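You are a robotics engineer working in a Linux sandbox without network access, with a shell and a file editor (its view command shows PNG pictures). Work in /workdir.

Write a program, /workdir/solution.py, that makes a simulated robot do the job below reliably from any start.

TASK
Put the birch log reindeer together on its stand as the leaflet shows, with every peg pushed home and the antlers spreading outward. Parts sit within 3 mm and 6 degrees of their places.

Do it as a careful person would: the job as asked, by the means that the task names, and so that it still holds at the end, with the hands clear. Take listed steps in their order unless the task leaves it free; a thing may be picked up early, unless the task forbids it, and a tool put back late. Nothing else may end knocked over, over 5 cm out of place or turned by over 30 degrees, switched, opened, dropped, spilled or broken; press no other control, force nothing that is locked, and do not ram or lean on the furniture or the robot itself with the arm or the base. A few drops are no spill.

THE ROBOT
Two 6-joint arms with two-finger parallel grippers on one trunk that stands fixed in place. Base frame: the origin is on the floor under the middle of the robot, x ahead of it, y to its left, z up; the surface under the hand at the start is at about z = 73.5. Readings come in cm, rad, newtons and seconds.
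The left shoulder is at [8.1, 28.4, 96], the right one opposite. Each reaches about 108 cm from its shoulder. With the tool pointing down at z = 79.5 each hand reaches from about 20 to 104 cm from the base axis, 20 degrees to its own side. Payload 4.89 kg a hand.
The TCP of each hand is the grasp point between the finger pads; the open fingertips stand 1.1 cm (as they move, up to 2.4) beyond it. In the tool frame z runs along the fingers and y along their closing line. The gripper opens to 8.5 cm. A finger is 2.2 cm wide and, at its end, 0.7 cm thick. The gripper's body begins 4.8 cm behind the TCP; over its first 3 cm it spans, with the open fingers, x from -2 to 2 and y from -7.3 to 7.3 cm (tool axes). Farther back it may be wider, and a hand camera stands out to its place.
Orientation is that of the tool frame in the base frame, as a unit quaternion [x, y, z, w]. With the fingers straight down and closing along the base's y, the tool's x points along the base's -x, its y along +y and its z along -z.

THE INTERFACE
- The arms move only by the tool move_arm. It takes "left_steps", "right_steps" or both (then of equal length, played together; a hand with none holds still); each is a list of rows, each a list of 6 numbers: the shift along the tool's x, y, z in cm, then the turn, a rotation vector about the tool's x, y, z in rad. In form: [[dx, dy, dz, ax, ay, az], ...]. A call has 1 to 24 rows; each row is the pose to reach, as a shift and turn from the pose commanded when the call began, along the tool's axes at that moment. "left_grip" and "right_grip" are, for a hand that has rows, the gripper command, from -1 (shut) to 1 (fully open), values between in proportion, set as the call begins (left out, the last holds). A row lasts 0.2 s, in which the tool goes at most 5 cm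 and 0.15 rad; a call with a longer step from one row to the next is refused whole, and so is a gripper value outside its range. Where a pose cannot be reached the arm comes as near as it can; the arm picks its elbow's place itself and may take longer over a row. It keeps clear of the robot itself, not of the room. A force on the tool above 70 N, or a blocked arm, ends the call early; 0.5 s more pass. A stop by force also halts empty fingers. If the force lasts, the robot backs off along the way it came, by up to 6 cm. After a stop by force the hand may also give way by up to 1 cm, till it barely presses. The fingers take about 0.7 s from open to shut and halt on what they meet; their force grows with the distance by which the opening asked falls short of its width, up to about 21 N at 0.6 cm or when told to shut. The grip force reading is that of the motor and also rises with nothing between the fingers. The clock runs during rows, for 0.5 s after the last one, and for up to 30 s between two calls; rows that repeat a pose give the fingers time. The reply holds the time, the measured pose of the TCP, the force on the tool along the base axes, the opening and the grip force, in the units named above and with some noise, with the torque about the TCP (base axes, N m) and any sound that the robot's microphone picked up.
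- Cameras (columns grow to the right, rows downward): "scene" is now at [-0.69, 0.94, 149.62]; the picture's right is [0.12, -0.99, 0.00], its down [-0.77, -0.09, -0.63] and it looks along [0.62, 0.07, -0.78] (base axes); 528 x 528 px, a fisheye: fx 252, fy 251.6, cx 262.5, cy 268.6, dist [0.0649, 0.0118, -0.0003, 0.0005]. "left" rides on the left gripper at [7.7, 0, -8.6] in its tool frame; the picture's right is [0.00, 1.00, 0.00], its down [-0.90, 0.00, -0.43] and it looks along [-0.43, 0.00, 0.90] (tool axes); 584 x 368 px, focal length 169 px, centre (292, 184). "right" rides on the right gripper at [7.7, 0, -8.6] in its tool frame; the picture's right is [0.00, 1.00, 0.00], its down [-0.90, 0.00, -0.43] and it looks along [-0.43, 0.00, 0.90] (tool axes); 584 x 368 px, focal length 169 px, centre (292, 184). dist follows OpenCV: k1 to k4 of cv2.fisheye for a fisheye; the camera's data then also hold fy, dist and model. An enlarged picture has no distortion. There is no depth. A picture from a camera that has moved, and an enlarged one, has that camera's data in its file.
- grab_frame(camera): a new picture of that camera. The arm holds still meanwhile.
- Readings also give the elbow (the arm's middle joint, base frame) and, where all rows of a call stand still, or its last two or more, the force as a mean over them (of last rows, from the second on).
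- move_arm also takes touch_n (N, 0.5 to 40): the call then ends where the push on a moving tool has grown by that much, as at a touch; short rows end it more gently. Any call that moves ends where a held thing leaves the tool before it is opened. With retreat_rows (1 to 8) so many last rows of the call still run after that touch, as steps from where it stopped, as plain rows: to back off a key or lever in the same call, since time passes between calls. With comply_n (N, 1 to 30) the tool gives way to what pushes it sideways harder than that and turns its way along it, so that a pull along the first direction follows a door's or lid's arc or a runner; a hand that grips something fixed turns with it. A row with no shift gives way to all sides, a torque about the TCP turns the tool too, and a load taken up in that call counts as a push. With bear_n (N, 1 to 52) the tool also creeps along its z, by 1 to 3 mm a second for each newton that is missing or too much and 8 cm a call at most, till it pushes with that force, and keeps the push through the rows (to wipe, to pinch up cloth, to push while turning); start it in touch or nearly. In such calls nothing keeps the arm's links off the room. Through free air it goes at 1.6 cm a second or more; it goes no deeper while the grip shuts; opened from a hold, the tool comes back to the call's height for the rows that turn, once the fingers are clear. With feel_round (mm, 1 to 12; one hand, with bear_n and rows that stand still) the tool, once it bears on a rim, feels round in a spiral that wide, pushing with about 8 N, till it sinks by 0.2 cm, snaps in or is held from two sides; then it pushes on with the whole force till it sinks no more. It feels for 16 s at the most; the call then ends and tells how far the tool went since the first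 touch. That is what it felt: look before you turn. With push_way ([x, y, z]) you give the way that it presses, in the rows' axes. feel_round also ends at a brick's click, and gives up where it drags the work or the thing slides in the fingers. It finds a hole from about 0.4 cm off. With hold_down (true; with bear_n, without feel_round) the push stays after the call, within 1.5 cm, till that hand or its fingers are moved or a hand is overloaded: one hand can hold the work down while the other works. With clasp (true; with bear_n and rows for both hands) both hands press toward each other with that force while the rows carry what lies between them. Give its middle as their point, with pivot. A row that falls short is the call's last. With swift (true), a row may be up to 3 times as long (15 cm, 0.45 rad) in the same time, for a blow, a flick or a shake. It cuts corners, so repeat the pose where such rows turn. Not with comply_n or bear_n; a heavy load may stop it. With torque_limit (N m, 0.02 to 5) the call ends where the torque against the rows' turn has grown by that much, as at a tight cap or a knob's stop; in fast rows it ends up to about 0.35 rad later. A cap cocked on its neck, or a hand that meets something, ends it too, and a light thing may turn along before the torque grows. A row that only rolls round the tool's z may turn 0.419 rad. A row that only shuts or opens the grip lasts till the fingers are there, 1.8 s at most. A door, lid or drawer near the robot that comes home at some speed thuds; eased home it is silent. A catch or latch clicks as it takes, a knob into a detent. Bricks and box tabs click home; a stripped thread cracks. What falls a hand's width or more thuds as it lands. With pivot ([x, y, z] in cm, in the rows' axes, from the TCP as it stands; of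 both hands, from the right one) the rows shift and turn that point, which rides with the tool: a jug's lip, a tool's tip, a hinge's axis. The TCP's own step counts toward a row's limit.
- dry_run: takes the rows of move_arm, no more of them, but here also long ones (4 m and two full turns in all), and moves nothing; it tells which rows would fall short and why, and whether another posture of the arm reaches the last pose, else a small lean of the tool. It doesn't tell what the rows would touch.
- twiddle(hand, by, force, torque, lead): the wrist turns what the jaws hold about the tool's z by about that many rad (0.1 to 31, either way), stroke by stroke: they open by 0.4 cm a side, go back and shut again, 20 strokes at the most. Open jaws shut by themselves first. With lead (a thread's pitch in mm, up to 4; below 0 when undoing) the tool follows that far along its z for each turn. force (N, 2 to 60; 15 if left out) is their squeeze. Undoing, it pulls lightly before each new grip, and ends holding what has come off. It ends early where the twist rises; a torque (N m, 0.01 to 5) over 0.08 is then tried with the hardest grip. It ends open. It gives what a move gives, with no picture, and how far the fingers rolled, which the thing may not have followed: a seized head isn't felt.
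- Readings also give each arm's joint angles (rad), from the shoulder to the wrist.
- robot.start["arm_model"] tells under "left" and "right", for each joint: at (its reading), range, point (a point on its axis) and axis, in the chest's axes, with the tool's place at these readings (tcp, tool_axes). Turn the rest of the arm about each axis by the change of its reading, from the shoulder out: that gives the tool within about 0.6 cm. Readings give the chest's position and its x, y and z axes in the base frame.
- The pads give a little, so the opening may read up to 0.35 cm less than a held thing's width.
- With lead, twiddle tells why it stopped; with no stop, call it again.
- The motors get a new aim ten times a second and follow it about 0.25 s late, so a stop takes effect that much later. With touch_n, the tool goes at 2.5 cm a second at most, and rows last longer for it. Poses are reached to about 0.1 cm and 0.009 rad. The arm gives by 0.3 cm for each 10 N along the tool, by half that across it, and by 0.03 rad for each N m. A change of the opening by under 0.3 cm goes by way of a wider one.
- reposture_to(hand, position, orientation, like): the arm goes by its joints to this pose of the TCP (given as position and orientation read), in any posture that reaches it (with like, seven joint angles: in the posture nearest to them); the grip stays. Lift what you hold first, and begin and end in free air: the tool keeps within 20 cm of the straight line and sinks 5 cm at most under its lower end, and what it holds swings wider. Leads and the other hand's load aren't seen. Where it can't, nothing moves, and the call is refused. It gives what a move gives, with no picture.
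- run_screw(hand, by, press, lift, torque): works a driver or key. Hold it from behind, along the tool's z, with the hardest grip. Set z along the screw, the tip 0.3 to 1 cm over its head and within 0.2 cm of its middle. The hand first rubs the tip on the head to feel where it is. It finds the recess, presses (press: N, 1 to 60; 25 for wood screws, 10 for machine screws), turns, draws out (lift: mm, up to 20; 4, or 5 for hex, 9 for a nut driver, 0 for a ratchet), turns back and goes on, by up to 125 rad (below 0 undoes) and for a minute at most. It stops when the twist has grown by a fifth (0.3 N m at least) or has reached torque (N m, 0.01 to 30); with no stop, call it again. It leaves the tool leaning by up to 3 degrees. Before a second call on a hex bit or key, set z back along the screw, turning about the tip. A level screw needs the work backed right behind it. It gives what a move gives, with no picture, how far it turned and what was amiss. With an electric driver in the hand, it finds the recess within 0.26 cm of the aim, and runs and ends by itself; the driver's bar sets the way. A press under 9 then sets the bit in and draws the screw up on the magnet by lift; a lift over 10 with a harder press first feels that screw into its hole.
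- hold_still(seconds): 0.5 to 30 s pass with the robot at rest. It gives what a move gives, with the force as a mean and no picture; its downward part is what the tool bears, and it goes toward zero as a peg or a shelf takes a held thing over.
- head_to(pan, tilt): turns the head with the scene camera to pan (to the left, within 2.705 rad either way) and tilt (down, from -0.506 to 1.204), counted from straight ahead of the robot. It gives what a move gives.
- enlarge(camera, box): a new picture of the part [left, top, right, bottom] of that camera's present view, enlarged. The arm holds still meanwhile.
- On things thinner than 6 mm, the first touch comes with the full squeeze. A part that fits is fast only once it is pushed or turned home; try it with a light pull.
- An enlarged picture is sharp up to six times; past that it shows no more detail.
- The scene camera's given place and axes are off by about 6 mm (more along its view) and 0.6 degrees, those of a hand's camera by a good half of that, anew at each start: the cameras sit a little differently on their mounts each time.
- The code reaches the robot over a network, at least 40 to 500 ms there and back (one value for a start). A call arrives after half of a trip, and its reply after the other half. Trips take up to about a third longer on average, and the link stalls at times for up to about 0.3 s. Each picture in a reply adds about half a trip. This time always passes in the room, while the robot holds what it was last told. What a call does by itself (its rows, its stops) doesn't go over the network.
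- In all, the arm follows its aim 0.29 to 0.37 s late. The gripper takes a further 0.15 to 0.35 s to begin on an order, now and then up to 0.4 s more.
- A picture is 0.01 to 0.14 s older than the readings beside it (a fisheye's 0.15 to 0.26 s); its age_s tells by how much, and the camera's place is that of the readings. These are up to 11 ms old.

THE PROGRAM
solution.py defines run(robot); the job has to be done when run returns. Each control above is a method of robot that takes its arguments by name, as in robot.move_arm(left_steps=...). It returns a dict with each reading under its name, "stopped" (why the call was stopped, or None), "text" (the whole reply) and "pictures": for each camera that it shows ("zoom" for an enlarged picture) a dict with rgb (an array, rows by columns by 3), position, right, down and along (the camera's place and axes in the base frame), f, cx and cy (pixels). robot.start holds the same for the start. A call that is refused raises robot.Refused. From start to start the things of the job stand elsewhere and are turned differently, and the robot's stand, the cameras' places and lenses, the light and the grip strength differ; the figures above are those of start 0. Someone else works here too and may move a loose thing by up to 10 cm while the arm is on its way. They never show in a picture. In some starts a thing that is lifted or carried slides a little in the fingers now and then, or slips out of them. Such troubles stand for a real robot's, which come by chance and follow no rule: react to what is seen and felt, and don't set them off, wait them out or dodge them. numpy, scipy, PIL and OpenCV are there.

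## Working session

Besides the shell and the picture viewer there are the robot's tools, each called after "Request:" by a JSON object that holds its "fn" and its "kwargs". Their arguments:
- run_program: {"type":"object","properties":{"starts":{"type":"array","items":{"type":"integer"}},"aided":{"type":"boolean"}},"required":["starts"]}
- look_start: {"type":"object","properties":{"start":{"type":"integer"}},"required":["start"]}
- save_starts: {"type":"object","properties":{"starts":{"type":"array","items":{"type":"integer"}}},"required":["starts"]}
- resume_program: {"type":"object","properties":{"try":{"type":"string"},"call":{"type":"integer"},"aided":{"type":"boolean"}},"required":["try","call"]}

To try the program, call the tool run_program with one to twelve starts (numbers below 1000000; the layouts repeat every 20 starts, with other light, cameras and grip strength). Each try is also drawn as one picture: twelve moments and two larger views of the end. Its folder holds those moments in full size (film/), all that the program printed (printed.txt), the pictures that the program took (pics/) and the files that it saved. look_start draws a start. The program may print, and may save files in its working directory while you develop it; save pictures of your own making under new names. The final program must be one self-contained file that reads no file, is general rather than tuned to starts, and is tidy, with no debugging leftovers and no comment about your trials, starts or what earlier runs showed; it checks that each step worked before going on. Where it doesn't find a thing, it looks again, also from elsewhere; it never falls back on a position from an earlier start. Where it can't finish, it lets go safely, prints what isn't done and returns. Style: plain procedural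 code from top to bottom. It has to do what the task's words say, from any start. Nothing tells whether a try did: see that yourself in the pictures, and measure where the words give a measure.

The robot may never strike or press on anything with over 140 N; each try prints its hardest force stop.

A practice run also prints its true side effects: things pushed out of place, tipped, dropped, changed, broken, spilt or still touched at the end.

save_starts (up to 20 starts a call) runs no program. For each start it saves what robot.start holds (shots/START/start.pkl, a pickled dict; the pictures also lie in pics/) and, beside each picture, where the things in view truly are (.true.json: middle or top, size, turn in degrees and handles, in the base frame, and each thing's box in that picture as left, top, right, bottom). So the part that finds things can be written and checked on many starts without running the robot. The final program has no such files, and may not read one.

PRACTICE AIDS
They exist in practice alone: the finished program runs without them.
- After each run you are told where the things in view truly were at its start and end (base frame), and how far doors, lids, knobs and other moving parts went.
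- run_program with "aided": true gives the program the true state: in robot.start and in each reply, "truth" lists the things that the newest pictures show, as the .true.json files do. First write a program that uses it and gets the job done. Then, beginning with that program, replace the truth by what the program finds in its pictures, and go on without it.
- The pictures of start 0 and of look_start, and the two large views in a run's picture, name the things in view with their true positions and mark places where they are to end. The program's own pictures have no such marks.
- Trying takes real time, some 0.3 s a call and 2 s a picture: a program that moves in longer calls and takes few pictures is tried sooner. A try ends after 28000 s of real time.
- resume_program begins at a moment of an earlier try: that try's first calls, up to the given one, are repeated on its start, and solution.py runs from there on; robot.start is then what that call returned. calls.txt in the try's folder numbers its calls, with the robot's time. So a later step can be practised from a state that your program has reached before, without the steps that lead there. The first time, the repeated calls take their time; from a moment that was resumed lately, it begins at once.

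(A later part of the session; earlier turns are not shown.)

```bash
cd /workdir; ls; wc -l src/*; cat build.sh; cat src/10_geometry.py src/20_parts.py
```

```text
__pycache__
base.py
build.sh
cal0.py
cal1.py
cal2.py
cal_start0.pkl
debug_tail.py
dev.py
dev2.py
drop.py
ed.py
exp.py
fl
geo.py
geo1.py
geo2.py
geo3.py
geo4.py
geo5.py
lay.py
lg
mont.py
ms.py
off.py
pics
res.sh
res2.sh
runs
see.py
shots
shp.py
sm
solution.py
src
src_022
src_024
src_old
start0
t1.py
t10.py
t11.py
t12.py
t13.py
t14.py
t15.py
t16.py
t17.py
t18.py
t19.py
t19h.py
t2.py
t20.py
t21.py
t22.py
t23.py
t24.py
t25.py
t26.py
t27.py
t28.py
t29.py
t3.py
t4.py
t5.py
t6.py
t7.py
t8.py
t9.py
  213 src/10_geometry.py
  189 src/20_parts.py
  190 src/30_vision.py
  312 src/40_arms.py
  314 src/50_looking.py
  466 src/60_handling.py
  155 src/70_run.py
 1839 total
#!/bin/bash
cd /workdir
if [ "$1" = final ]; then cat src/*.py > solution.py; else cat src/*.py debug_tail.py $1 > solution.py; fi
python -m py_compile solution.py && wc -l solution.py
"""Puts the birch log reindeer together on its stand: legs, body, neck, head, antlers, nose.

The head camera finds the things on the board. The hand cameras are calibrated on the stand's holes and then
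place each part by fitting its outline to their pictures. One hand carries a part while the other watches from
the side, so that peg and hole are lined up by sight before the peg is pushed home.

Lengths are in cm, angles in degrees unless said otherwise, and poses are 4 x 4 matrices.
"""
from itertools import islice, product
from types import SimpleNamespace

import cv2
import numpy as np
from scipy.ndimage import maximum_filter, median_filter
from scipy.optimize import least_squares
from scipy.spatial import ConvexHull, KDTree
from scipy.spatial.transform import Rotation, Slerp

# ---------------------------------------------------------------- poses

UP = np.array([0.0, 0.0, 1.0])


def shift(x=0.0, y=0.0, z=0.0):
    pose = np.eye(4)
    pose[:3, 3] = x, y, z
    return pose


def turn(x=0.0, y=0.0, z=0.0):
    """The pose that turns by a rotation vector."""
    pose = np.eye(4)
    pose[:3, :3] = cv2.Rodrigues(np.radians([x, y, z]))[0]
    return pose


def inverse(pose):
    back = np.eye(4)
    back[:3, :3] = pose[:3, :3].T
    back[:3, 3] = -pose[:3, :3].T @ pose[:3, 3]
    return back


def apply(pose, points):
    return np.asarray(points, float) @ pose[:3, :3].T + pose[:3, 3]


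def as_row(pose):
    """A pose as its shift and its rotation vector in rad."""
    return np.r_[pose[:3, 3], Rotation.from_matrix(pose[:3, :3]).as_rotvec()]


def from_row(row):
    return shift(*row[:3]) @ turn(*np.degrees(row[3:]))


def placed_at(pose, point):
    moved = pose.copy()
    moved[:3, 3] = point
    return moved


def nudged(pose, change):
    """A pose shifted and turned about its own origin by a row, along the axes of the frame it is given in."""
    return placed_at(from_row(change) @ pose, pose[:3, 3] + change[:3])


def change_between(start, end):
    """The row by which one pose has to be nudged to become another."""
    return np.r_[end[:3, 3] - start[:3, 3], as_row(end @ inverse(start))[3:]]


def apart(a, b):
    """How far poses differ: (cm, degrees)."""
    cosine = ((a[..., :3, :3] * b[..., :3, :3]).sum(axis=(-2, -1)) - 1) / 2
    return np.linalg.norm(a[..., :3, 3] - b[..., :3, 3], axis=-1), np.degrees(np.arccos(np.clip(cosine, -1, 1)))


def unit(vectors):
    return vectors / np.maximum(np.linalg.norm(vectors, axis=-1, keepdims=True), 1e-9)


def angle_between(a, b):
    return np.degrees(np.arccos(np.clip(unit(a) @ unit(b), -1, 1)))


def righting(way, to):
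    """The least turn that brings one direction to another."""
    axis = np.cross(way, to)
    return turn(*angle_between(way, to) * (unit(axis) if np.linalg.norm(axis) > 1e-6 else np.array([1.0, 0.0, 0.0])))


# ---------------------------------------------------------------- shapes: convex solids and drawn lines


def box(x, y, z):
    return np.array(list(product(x, y, z)), float)


def ring(radius, z=0.0, sides=32):
    angles = (np.arange(sides) + 0.5) * 2 * np.pi / sides
    return np.c_[radius * np.cos(angles), radius * np.sin(angles), np.full(sides, z)]


def oblong(half_x, half_y, z=0.0):
    return np.array([[-half_x, -half_y, z], [half_x, -half_y, z], [half_x, half_y, z], [-half_x, half_y, z]])


def turned_wood(*profile, sides=32):
    """A round piece from its radii and heights."""
    return np.vstack([ring(radius, z, sides) for radius, z in profile])


def solid(points):
    """A convex solid as its face planes, a ball around it and the heights of its foot and top."""
    middle = (points.min(axis=0) + points.max(axis=0)) / 2
    return {"planes": np.unique(np.round(ConvexHull(points).equations, 4), axis=0), "middle": middle,
            "radius": np.linalg.norm(points - middle, axis=1).max(), "foot": points[:, 2].min(), "top": points[:, 2].max()}


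def height_over(piece, points):
    """How far points lie outside a solid at least; below 0 inside it."""
    return (points @ piece["planes"][:, :3].T + piece["planes"][:, 3]).max(axis=1)


def hull_edges(points):
    """The edges of a convex piece: their ends and the normals of the two faces that meet there."""
    hull = ConvexHull(points)
    normals = hull.equations[:, :3]
    return [(*points[np.delete(hull.simplices[i], k)], normals[i], normals[j])
            for i, neighbours in enumerate(hull.neighbors) for k, j in enumerate(neighbours)
            if j > i and normals[i] @ normals[j] < 0.99999]


def edge_samples(edges, spacing):
    """Rows of place, direction, the two face normals and length, spread along edges."""
    samples = []
    for a, b, first, second in edges:
        length = np.linalg.norm(b - a)
        count = max(1, round(length / spacing))
        places = a + np.outer((np.arange(count) + 0.5) / count, b - a)
        samples.append(np.c_[places, np.tile(np.r_[(b - a) / length, first, second, length / count], (count, 1))])
    return np.vstack(samples)


def shape(pieces, lines=(), spacing=0.12):
    """A thing made of convex pieces, with lines (points, face normal) drawn on them, as points along its edges."""
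    solids = [solid(points) for points in pieces]
    drawn = [(a, b, normal, normal) for points, normal in lines
             for a, b in (zip(points, np.roll(points, -1, axis=0)) if len(points) > 2 else [points])]
    samples = edge_samples([edge for points in pieces for edge in hull_edges(points)] + drawn, spacing)
    points, first, second = samples[:, 0:3], samples[:, 6:9], samples[:, 9:12]
    probes = points[np.unique(np.round(points / (3 * spacing)), axis=0, return_index=True)[1]]
    bend = (first * second).sum(axis=1)

    def filled(offset):
        return np.any([height_over(piece, points + offset) < 0 for piece in solids], axis=0)

    flush = np.any([filled(0.04 * unit(beyond - bend[:, None] * face) - 0.015 * face)
                    for face, beyond in ((first, second), (second, first))], axis=0)
    keep = ~(flush & (np.abs(bend) < 0.9) & ~filled(0.03 * first) & ~filled(0.03 * second))
    corners = np.vstack(pieces)
    return {"points": points[keep], "along": samples[keep, 3:6], "first": first[keep], "second": second[keep],
            "sharp": ((bend < 0.75) | (bend > 0.999999))[keep], "length": samples[keep, 12], "solids": solids,
            "probes": np.vstack([probes, corners]), "corners": corners, **solid(corners)}


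def hidden(points, eye, form):
    """Which points lie behind a shape, as seen from the eye; all in the shape's frame."""
    behind = np.zeros(len(points), bool)
    rays = eye - points
    ways = unit(rays)
    for piece in form["solids"]:
        near = np.flatnonzero(np.linalg.norm(np.cross(ways, piece["middle"] - eye), axis=1) < piece["radius"])
        if len(near) and height_over(piece, eye[None])[0] > 0:
            height = points[near] @ piece["planes"][:, :3].T + piece["planes"][:, 3] + 0.015
            slope = rays[near] @ piece["planes"][:, :3].T
            slope[np.abs(slope) < 1e-9] = 1e-9
            enters = np.where(slope < 0, -height / slope, 0.0).max(axis=1).clip(min=0.0)
            leaves = np.where(slope > 0, -height / slope, 1.0).min(axis=1).clip(max=1.0)
            behind[near] |= leaves > enters
    return behind


def covered(points, eye, bodies):
    """Which points lie behind one of the bodies (shape, pose), as seen from the eye."""
    behind = np.zeros(len(points), bool)
    ways = unit(points - eye)
    for form, pose in bodies:
        near = np.linalg.norm(np.cross(ways, apply(pose, form["middle"]) - eye), axis=1) < form["radius"]
        if near.any():
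            back = inverse(pose)
            behind[near] |= hidden(apply(back, points[near]), apply(back, eye), form)
    return behind


def room_for_points(points, form, most):
    """The gap between points and a shape, in the shape's frame; no more than most is told."""
    for piece in form["solids"]:
        near = points[np.linalg.norm(points - piece["middle"], axis=1) < piece["radius"] + max(most, 0)]
        if len(near):
            most = min(most, height_over(piece, near).min())
    return most


def room_between(movers, bodies, most=2.0):
    """The least gap between two lists of bodies (shape, pose); no more than most is told."""
    for (form, pose), (other, its_pose) in product(movers, bodies):
        relative = inverse(its_pose) @ pose
        if height_over(other, apply(relative, [form["middle"]]))[0] < form["radius"] + most:
            most = room_for_points(apply(relative, form["probes"]), other, most)
            most = room_for_points(apply(inverse(relative), other["probes"]), form, most)
    return most


# ---------------------------------------------------------------- the kit
# The board's frame lies on its top under the stand, with x toward the reindeer's tail. A part's frame lies on
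# the face that meets its host, and every part goes in along its own -z.

DOWN = turn(y=180)
TABLE_HEIGHT, BOARD_THICKNESS, STAND_HEIGHT = 73.5, 0.9, 2.0
BOARD_EDGES = np.array([[-44, 44], [-22, 35.5]])
BARE_STAND = np.array([8.5, 5.32, 1])
LEG_HOLES = np.array([[-4, 1.15, 0], [4, 1.15, 0], [-4, -1.15, 0], [4, -1.15, 0]], float)
LEG_TOPS = solid(box((-5, 5), (-2.5, 2.5), (5, 7)))


def square_peg(half_x, half_y, foot, tip, chamfer=0.13):
    shoulder = tip - chamfer * np.sign(tip - foot)
    return np.vstack([oblong(half_x, half_y, foot), oblong(half_x, half_y, shoulder),
                      oblong(half_x - chamfer, half_y - chamfer, tip)])


def planed_log(half_length, radius, axis, top):
    """A round log along x that is planed flat below and above."""
    angles = np.linspace(np.arcsin(-axis / radius), np.arcsin((top - axis) / radius), 17)
    return np.array([[x, side * radius * np.cos(angle), axis + radius * np.sin(angle)]
                     for x in (-half_length, half_length) for side in (-1, 1) for angle in angles])


def strip(half_length, half_width, z):
    """The borders of the bare wood along a log's flat."""
    return [(box((-half_length, half_length), [y], [z]), UP if z else -UP) for y in (-half_width, half_width)]


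def board_shape():
    slab = box(*BOARD_EDGES, (-BOARD_THICKNESS, 0))
    leg_rack, antler_rack = box((16.1, 33.9), (5.6, 8.4), (0, 1.6)), box((24, 32), (-8.4, -5.6), (0, 1.4))
    neck_holder, nose_block = box((14.45, 17.7), (-9.6, -6.4), (0, 1.5)), box((-31, -28.6), (-8.2, -5.8), (0, 3.4))
    return shape([slab, leg_rack, antler_rack, neck_holder, nose_block], spacing=0.3)


def leaflet_shape():
    """The leaning card with its prop, from the middle of its lower front edge."""
    return shape([np.vstack([box((-21, 21), (0, 19.3), [0]), box((-21, 21), (14, 15), [26.5])])], spacing=0.3)


def stand_shape():
    disc = turned_wood((1, -STAND_HEIGHT), (1, 0), sides=48) * [8.92, 5.59, 1]
    return shape([disc], [(ring(1, sides=48) * BARE_STAND, UP)] + [(ring(0.41) + hole, UP) for hole in LEG_HOLES])


def leg_shape():
    twig = turned_wood((0.7, 0), (0.77, 0.03), (0.8, 0.1), (0.8, 5.9), (0.77, 5.97), (0.7, 6), sides=24)
    pegs = turned_wood((0.23, -1.1), (0.395, -0.92), (0.395, 6.92), (0.23, 7.1), sides=24)
    return shape([twig, pegs], [(ring(0.41, 0), -UP), (ring(0.41, 6), UP)])


def body_shape():
    tail = apply(shift(5.82, 0, 4.54) @ turn(y=33), turned_wood((0.4, -0.4), (0.67, 0), (0.66, 0.66), (0.05, 2.05), sides=16))
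    holes = [(oblong(0.47, 0.47, 4.4) + [-4.3, 0, 0], UP)] + [(ring(0.43) + hole, -UP) for hole in LEG_HOLES]
    return shape([planed_log(6.25, 2.7, 1.9, 4.4), tail], holes + strip(6.25, 0.82, 4.4))


def neck_shape():
    barrel = turned_wood((0.92, 0), (1.075, 0.07), (1.14, 0.22), (1.14, 2.18), (1.075, 2.33), (0.92, 2.4))
    return shape([barrel, square_peg(0.455, 0.455, 0, -1.0), square_peg(0.455, 0.455, 2.4, 3.4)], spacing=0.08)


def head_shape():
    ear = turned_wood((0.18, 0), (0.49, 0.54), (0.1, 1.42), sides=16)
    ears = [apply(shift(2.5, side * 1.65, 2.39) @ turn(x=-60 * side), ear) for side in (-1, 1)]
    holes = [(oblong(0.31, 0.37, 3.3) + [1.61, side * 0.62, 0], UP) for side in (-1, 1)]
    holes += [(oblong(0.48, 0.48) + [0.5, 0, 0], -UP),
              (apply(shift(-3.1, 0, 1.46) @ turn(y=90), ring(0.32)), np.array([-1.0, 0.0, 0.0]))]
    return shape([planed_log(3.1, 2.0, 1.65, 3.3)] + ears, holes + strip(3.1, 0.91, 3.3) + strip(3.1, 0.91, 0))


def antler_shape():
    """Flat in y, spreading toward x."""

    def tine(*ends):
        return np.array([[x + a, y, z + b] for x, z in ends for a, b, _ in ring(0.4, sides=12) for y in (-0.295, 0.295)])

    fork, crown = (0.375, 1.56), (1.89, 3.31)
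    stem = np.vstack([oblong(0.4, 0.295), tine(fork)])
    return shape([square_peg(0.35, 0.275, 0, -0.95, 0.02), stem, tine(fork, crown), tine((0.65, 2.11), (0.51, 4.46)),
                  tine(crown, (2.605, 5.96)), tine(crown, (3.98, 4.09))], spacing=0.08)


def nose_shape():
    ball = turned_wood(*[(0.885 * np.cos(a), 0.88 + 0.885 * np.sin(a)) for a in np.linspace(-1.5, 1.5, 13)], sides=24)
    peg = turned_wood((0.3, 0.3), (0.3, -1.305), (0.185, -1.46), sides=24)
    return shape([ball, peg], [(ring(0.31, 0.06), -UP)], spacing=0.08)


def spins(count):
    return np.array([turn(z=360 * step / count) for step in range(count)])


def with_flips(turns, length):
    return np.vstack([turns, shift(z=length) @ DOWN @ turns])


def poses_on_floor(form, middle, alike, downs):
    """The poses of a shape over a floor with each of some directions downward, leaving out those that look alike."""
    poses, known = [], np.zeros((0, 3))
    for down in downs:
        if np.all(known @ down < np.cos(np.radians(14))):
            known = np.vstack([known, alike[:, :3, :3] @ down])
            poses.append(shift(z=((form["corners"] - middle) @ down).max()) @ righting(down, -UP) @ shift(*-middle))
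    return poses


def resting_poses(form, middle, alike):
    """The poses in which a shape with this centre of mass stays put for sure, may come to rest, and may lean."""
    planes = form["planes"][np.argsort(form["planes"][:, 2])]
    heights = -(planes[:, :3] @ middle + planes[:, 3])

    def stands_on(down, height, footing):
        return height_over(form, middle + apply(righting(UP, down), ring(footing, height, 8))).max() < 0.003

    firm, low = [], []
    for down, height in zip(planes[:, :3], heights):
        if stands_on(down, height, 0.0 if height < heights.min() + 0.05 else 0.8):
            firm.append(down)
        if height < heights.min() + 1.2 and stands_on(down, height, 0.0):
            low.append(down)
    rests = poses_on_floor(form, middle, alike, low + firm)
    tilted = [-(turn(x=tilt) @ spin @ rest)[2, :3] for tilt in (15, 30) for rest in rests for spin in spins(12)]
    leanings = poses_on_floor(form, middle, alike, low + firm + tilted)[len(rests):]
    return poses_on_floor(form, middle, alike, firm), rests, leanings


def kind(form, tint, middle, alike, peg=0.0, grips=()):
    """A sort of thing.

    alike are the turns that leave it looking the same, and peg is how deep it goes into its host. A grip is a
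    tool pose on the part, the part's width there, how far the fingertips reach past it, and a cost. The tool
    may also be pitched about its closing line, turned half round and set off to the side.
    """
    middle = np.array(middle, float)
    variants = [(turn(y=pitch) @ swap @ shift(x=aside), 1.2 * abs(aside) ** 3)
                for pitch, swap, aside in product(range(-180, 180, 15), spins(2), (0, -0.6, 0.6, -0.95, 0.95))]
    grasps = [(pose @ variant, width, depth, cost + extra) for pose, width, depth, cost in grips for variant, extra in variants]
    firm_rests, rests, leanings = resting_poses(form, middle, alike)
    return SimpleNamespace(form=form, tint=tint, middle=middle, alike=alike, peg=peg, firm_rests=firm_rests, rests=rests,
                           leanings=leanings, grasps=[np.array(column) for column in zip(*grasps)])


def log_grips(radius, axis, top, places, rolls):
    """Grips across a planed log: on its round sides, rolled by these angles, and on its two flats."""
    return [(shift(x, 0, axis) @ turn(x=roll) @ DOWN, 2 * radius, 1.1, abs(x - places[0]) + abs(roll) / 15)
            for x in places for roll in rolls] + [(shift(x, 0, top / 2) @ turn(x=90) @ DOWN, top, 1.1, 2.0) for x in places]


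def kit():
    """The sorts of things on the board."""
    half_round = spins(24)[:12]
    leg_grips = [(spin @ shift(z=z) @ DOWN, 1.6, 1.3, 0.0) for spin in half_round for z in (4.9, 1.1)]
    body_grips = log_grips(2.7, 1.9, 4.4, (0, -1.5, 1.5, -4), (0, -18, 18, -36, 36, -54, 54))
    neck_grips = [(spin @ shift(z=z) @ DOWN, 2.3, 0.85, abs(z - 1.2)) for spin in half_round for z in (1.2, 0.8, 1.6)]
    head_grips = log_grips(2.0, 1.65, 3.3, (0.2, -1.2), (0, -20, 20, -40, 40, -58, 58))
    head_grips += [(shift(z=1.65) @ turn(z=90) @ DOWN, 6.2, 1.3, 10.0)]
    antler_grips = [(shift(1.1, 0, 2.9) @ DOWN, 0.6, 1.3, 0.0)]
    antler_grips += [(shift(x, 0, z) @ turn(y=slant) @ turn(z=90) @ DOWN, width, 0.8, cost) for x, z, slant, width, cost in
                     ((2.26, 3.99, -3.4, 4.25, 2.0), (0, 0.3, 0, 0.8, 6.0), (2.5, 5.6, 15, 0.8, 6.0), (3.7, 3.99, 69.5, 0.8, 6.0))]
    nose_grips = [(spin @ shift(z=0.88) @ DOWN, 1.8, 0.9, 0.0) for spin in half_round]
    return {
        "board": kind(board_shape(), "dark", (0, 0, 0), spins(1)),
        "leaflet": kind(leaflet_shape(), "bark", (0, 9, 8), spins(1)),
        "stand": kind(stand_shape(), "dark", (0, 0, -1), spins(2)),
        "leg": kind(leg_shape(), "bark", (0, 0, 3), with_flips(spins(24), 6), 1.1, leg_grips),
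        "body": kind(body_shape(), "bark", (0, 0, 2.1), spins(1), 1.1, body_grips),
        "neck": kind(neck_shape(), "red", (0, 0, 1.2), with_flips(spins(4), 2.4), 1.12, neck_grips),
        "head": kind(head_shape(), "bark", (0, 0, 1.65), spins(1), 1.12, head_grips),
        "antler": kind(antler_shape(), "dark", (1.3, 0, 2.7), spins(1), 0.95, antler_grips),
        "nose": kind(nose_shape(), "red", (0, 0, 0.6), spins(24), 1.46, nose_grips),
    }


def leaflet_steps():
    """The parts in the leaflet's order: (name, sort, host, seat on the host, seat in the board's holders)."""
    steps = [(f"leg {i + 1}", "leg", "stand", shift(*hole), shift(17.5 + 5 * i, 7, 1.6)) for i, hole in enumerate(LEG_HOLES)]
    return steps + [
        ("body", "body", "stand", shift(z=6.0), None),
        ("neck", "neck", "body", shift(-4.3, 0, 4.28), None),
        ("head", "head", "neck", shift(-0.5, 0, 2.28), None),
        ("first antler", "antler", "head", shift(1.61, 0.62, 3.3) @ turn(z=90), shift(30.5, -7, 1.4) @ turn(z=90)),
        ("second antler", "antler", "head", shift(1.61, -0.62, 3.3) @ turn(z=-90), shift(25.5, -7, 1.4) @ turn(z=-90)),
        ("nose", "nose", "head", shift(-3.1, 0, 1.46) @ turn(y=-90), shift(-31.08, -7, 2.38) @ turn(y=-90)),
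    ]
```

```bash
cd /workdir; cat src/30_vision.py
```

```text
# ---------------------------------------------------------------- outlines in pictures
# A view holds a camera's pose, focal length, centre and size, the bodies that stand in its sight, and its image.
# The poses fitted in a view are given in the frame of its carrier: the base, or the tool that holds the part.


def project(view, points):
    """Pixel places (column, row) of points in a view."""
    local = apply(inverse(view["pose"]), points)
    return local[..., :2] / np.maximum(local[..., 2:], 0.1) * view["f"] + view["centre"]


def in_frame(view, places, border=4):
    return np.all((places > border) & (places < view["size"] - 1 - border), axis=-1)


def read_pixels(image, places):
    places = np.asarray(places, np.float32)
    return cv2.remap(image, places[..., 0], places[..., 1], cv2.INTER_LINEAR, borderMode=cv2.BORDER_REPLICATE)


def outline(form, pose, view):
    """The visible edge points of a shape in its own frame, the way across each edge and the length it stands for."""
    eye = apply(inverse(pose), view["pose"][:3, 3])
    sight = unit(eye - form["points"])
    first, second = (sight * form["first"]).sum(axis=1), (sight * form["second"]).sum(axis=1)
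    keep = np.flatnonzero(np.where(form["sharp"], np.maximum(first, second) > 0.05, first * second < 0))
    keep = keep[in_frame(view, project(view, apply(pose, form["points"][keep])))]
    keep = keep[~hidden(form["points"][keep], eye, form)]
    keep = keep[~covered(apply(pose, form["points"][keep]), view["pose"][:3, 3], view["hiders"])]
    across = np.cross(form["along"][keep], sight[keep])
    length = form["length"][keep] * np.linalg.norm(across, axis=1)
    rounded = np.cross(np.cross(sight[keep], form["first"][keep] + form["second"][keep]), sight[keep])
    return form["points"][keep], unit(np.where(form["sharp"][keep, None], across, rounded)), length


def share_in_sight(form, pose, view):
    """How much of a shape's outline is not hidden by other bodies."""
    return outline(form, pose, view)[2].sum() / (outline(form, pose, dict(view, hiders=[]))[2].sum() + 1e-6)


def edge_normals(view, points, across):
    """Pixel places of edge points, the unit normals of the edges there, and pixels per cm along these."""
    places = project(view, points)
    tangents = np.cross(unit(points - view["pose"][:3, 3]), across)
    normals = unit(project(view, points + 0.01 * tangents) - places)[:, ::-1] * [1, -1]
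    scale = ((project(view, points + 0.01 * across) - places) * normals).sum(axis=1) / 0.01
    return places, normals * np.sign(scale)[:, None], np.abs(scale)


def edge_strength(change):
    """How strong an edge is from the relative change of colour over it; hue counts more than shade."""
    shade = change.mean(axis=-1)
    return np.hypot(shade, 2.5 * np.linalg.norm(change - shade[..., None], axis=-1))


def clearness(strength):
    return strength ** 2 / (strength ** 2 + 0.05 ** 2)


def edges_near(view, places, normals, reach):
    """Edges in the picture along the normals: their distances in pixels and how clear they are (0 to 1)."""
    steps = np.arange(-reach - 2, reach + 3, dtype=float)
    profiles = read_pixels(view["image"], places[:, None] + steps[None, :, None] * normals[:, None])
    strength = edge_strength((profiles[:, 2:] - profiles[:, :-2]) / 2 / (cv2.blur(profiles, (7, 1))[:, 1:-1] + 12))
    before, here, after = strength[:, :-2], strength[:, 1:-1], strength[:, 2:]
    peak = (here >= before) & (here > after)
    distance = steps[2:-2] + np.where(peak, 0.5 * (after - before) / np.maximum(2 * here - before - after, 1e-6), 0)
    return distance, np.where(peak, clearness(here), 0.0)


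def edge_equations(form, pose, view, slack):
    """For each visible edge point: the way to its edge, a weight, the edge's support, its length and the Jacobian."""
    carrier = view["carrier"]
    points, across, length = outline(form, carrier @ pose, view)
    if len(points) < 3:
        return np.zeros((0, 10))
    points, across = apply(pose, points), across @ pose[:3, :3].T
    places, normals, scale = edge_normals(view, apply(carrier, points), across @ carrier[:3, :3].T)
    width = np.maximum(slack * scale, 1.0)[:, None]
    distance, clear = edges_near(view, places, normals, int(min(2.5 * np.median(width), 60)) + 1)
    support = clear * np.exp(-0.5 * (distance / width) ** 2)
    offset = (support ** 2 * distance).sum(axis=1) / ((support ** 2).sum(axis=1) + 1e-12) / scale
    best = support.max(axis=1)
    weight = best * length / 0.3 * (scale / width[:, 0]) ** 2
    return np.c_[offset, weight, best, length, across, np.cross(points - pose[:3, 3], across)]


def fit(form, guess, views, spread, slack=0.3):
    """The pose near a guess at which a shape's outline lies on the views' edges, and how well it does (0 to 1).

    spread is how far the guess may be off: three shifts and three turns. slack is how far from the outline
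    edges are looked for at first.
    """
    firmness = np.diag(1 / np.maximum(np.r_[spread[:3], np.radians(spread[3:])], 1e-5) ** 2)
    pose = guess
    while True:
        for _ in range(3):
            terms = np.vstack([edge_equations(form, pose, view, slack) for view in views])
            if len(terms) < 12:
                return guess, 0.0
            (offset, weight, support, length), jacobian = terms[:, :4].T, terms[:, 4:]
            normal = jacobian.T @ (weight[:, None] * jacobian) + firmness
            pull = jacobian.T @ (weight * offset) - firmness @ change_between(guess, pose)
            pose = nudged(pose, np.linalg.solve(normal, pull))
        if slack <= 0.031:
            return pose, support @ length / length.sum()
        slack = max(0.03, slack * 0.6)


def weakest_side(form, pose, view):
    """How well a shape's outline lies on edges in the direction where it does so least (0 to 1)."""
    terms = edge_equations(form, pose, view, 0.03)
    normals = unit(terms[:, 4:7] @ view["pose"][:3, :2])
    weights = (normals @ ring(1, sides=24)[:12, :2].T) ** 8 * terms[:, 3:4]
    return (terms[:, 2] @ weights / (weights.sum(axis=0) + 1e-9)).min()


def best_fit(form, guesses, views, spread, slack=0.3, enough=1.0):
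    """The best of the fits from several guesses, or the first that is good enough."""
    best = (None, -1.0)
    for guess in guesses:
        best = max(best, fit(form, guess, views, spread, slack), key=lambda found: found[1])
        if best[1] >= enough:
            break
    return best


def edge_maps(view, point, cell):
    """A view coarsened to about two pixels a cell, with maps of how clear an edge is for eight normals."""
    depth = apply(inverse(view["pose"]), point)[2]
    scale = min(1.0, 2.5 / cell * depth / view["f"])
    image = cv2.resize(view["image"], None, fx=scale, fy=scale, interpolation=cv2.INTER_AREA)
    level = cv2.blur(image, (5, 5)) + 12
    along_x, along_y = (cv2.Sobel(image, -1, *order, scale=1 / 8) / level for order in ((1, 0), (0, 1)))
    strength = np.array([edge_strength(along_x * np.cos(a) + along_y * np.sin(a)) for a in np.arange(8) * np.pi / 8])
    strongest = strength.max(axis=0) + 1e-6
    maps = clearness(strongest) * (strength / strongest) ** 6
    maps = np.array([cv2.GaussianBlur(cv2.dilate(each, np.ones((3, 3))), (0, 0), 0.8) for each in maps])
    return dict(view, f=view["f"] * scale, centre=(view["centre"] + 0.5) * scale - 0.5,
                size=np.array(image.shape[1::-1])), maps


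def slide_outlines(form, poses, view, reach, cell, count):
    """Slides each pose about on its level to where its outline meets the most edges; gives the best few."""
    coarse, maps = edge_maps(view, poses[0][:3, 3], cell)
    span = np.arange(-reach, reach + cell / 2, cell)
    offsets = box(span, span, [0])
    ranked = []
    for pose in poses:
        points, across, length = outline(form, pose, dict(coarse, hiders=[]))
        if len(points) < 12:
            continue
        sample = np.searchsorted(np.cumsum(length), (np.arange(100) + 0.5) / 100 * length.sum())
        points = apply(pose, points[sample])
        normals = edge_normals(coarse, points, across[sample] @ pose[:3, :3].T)[1]
        layers = np.round(np.arctan2(normals[:, 1], normals[:, 0]) / (np.pi / 8)).astype(int) % 8
        places = project(coarse, offsets[:, None] + points)
        columns, rows = np.moveaxis(np.clip(np.round(places), 0, coarse["size"] - 1).astype(int), -1, 0)
        scores = (maps[layers, rows, columns] * in_frame(coarse, places, 0)).mean(axis=1)
        ranked.append((scores.max(), shift(*offsets[scores.argmax()]) @ pose))
    return [pose for _, pose in sorted(ranked, key=lambda entry: -entry[0])[:count]]


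def tinted_spots(view, board, stand, tint, size):
    """Places on and around the board where the picture differs from the ground by a tint, the likeliest first."""
    cell = 0.4
    xs, ys = np.arange(-54, 54, cell), np.arange(*BOARD_EDGES[1] + [0.6, -0.6], cell)
    zones = np.tile(np.digitize(xs, BOARD_EDGES[0])[:, None], len(ys))
    grid = apply(board, box(xs, ys, [0.05]))
    on_stand = np.linalg.norm((apply(inverse(stand), grid) / BARE_STAND)[:, :2], axis=1) < 0.97
    grid[on_stand, 2] += STAND_HEIGHT
    zones[on_stand.reshape(zones.shape)] = 3
    on_wood = zones % 2 == 1
    places = project(view, grid)
    known = (covered(grid, view["pose"][:3, 3], view["hiders"]) | ~in_frame(view, places)).reshape(zones.shape)
    known[np.abs(np.abs(xs) - BOARD_EDGES[0, 1]) < 0.6] = True
    colours = np.log(read_pixels(view["image"], places.reshape(*zones.shape, 2)) + 8)
    for zone in np.unique(zones[~known]):
        colours[zones == zone] -= np.median(colours[(zones == zone) & ~known], axis=0)
    colours[known] = 0
    red, green, blue = np.moveaxis(colours - median_filter(colours, (91, 1, 1), mode="constant"), -1, 0)
    bark_on_wood = np.min([(blue - red) / 0.25, (0.9 - blue + red) / 0.2, (blue + 0.1) / 0.3], axis=0)
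    likeness = {"bark": np.where(on_wood, bark_on_wood, (red - 0.25) / 0.5), "red": (red - green - 0.15) / 0.4,
                "dark": np.where(on_wood, -(red + 0.35), red - blue - 0.2) / 0.4}[tint]
    likeness = likeness.clip(0, 1) * np.where(on_wood, 1.0, 0.6) * ~maximum_filter(known, 3)
    likeness = cv2.GaussianBlur(likeness, (0, 0), size / cell / 3)
    peaks = np.flatnonzero((likeness == maximum_filter(likeness, int(2 * size / cell))) & (likeness > 0.04))
    return grid[peaks[np.argsort(-likeness.ravel()[peaks])]]
```

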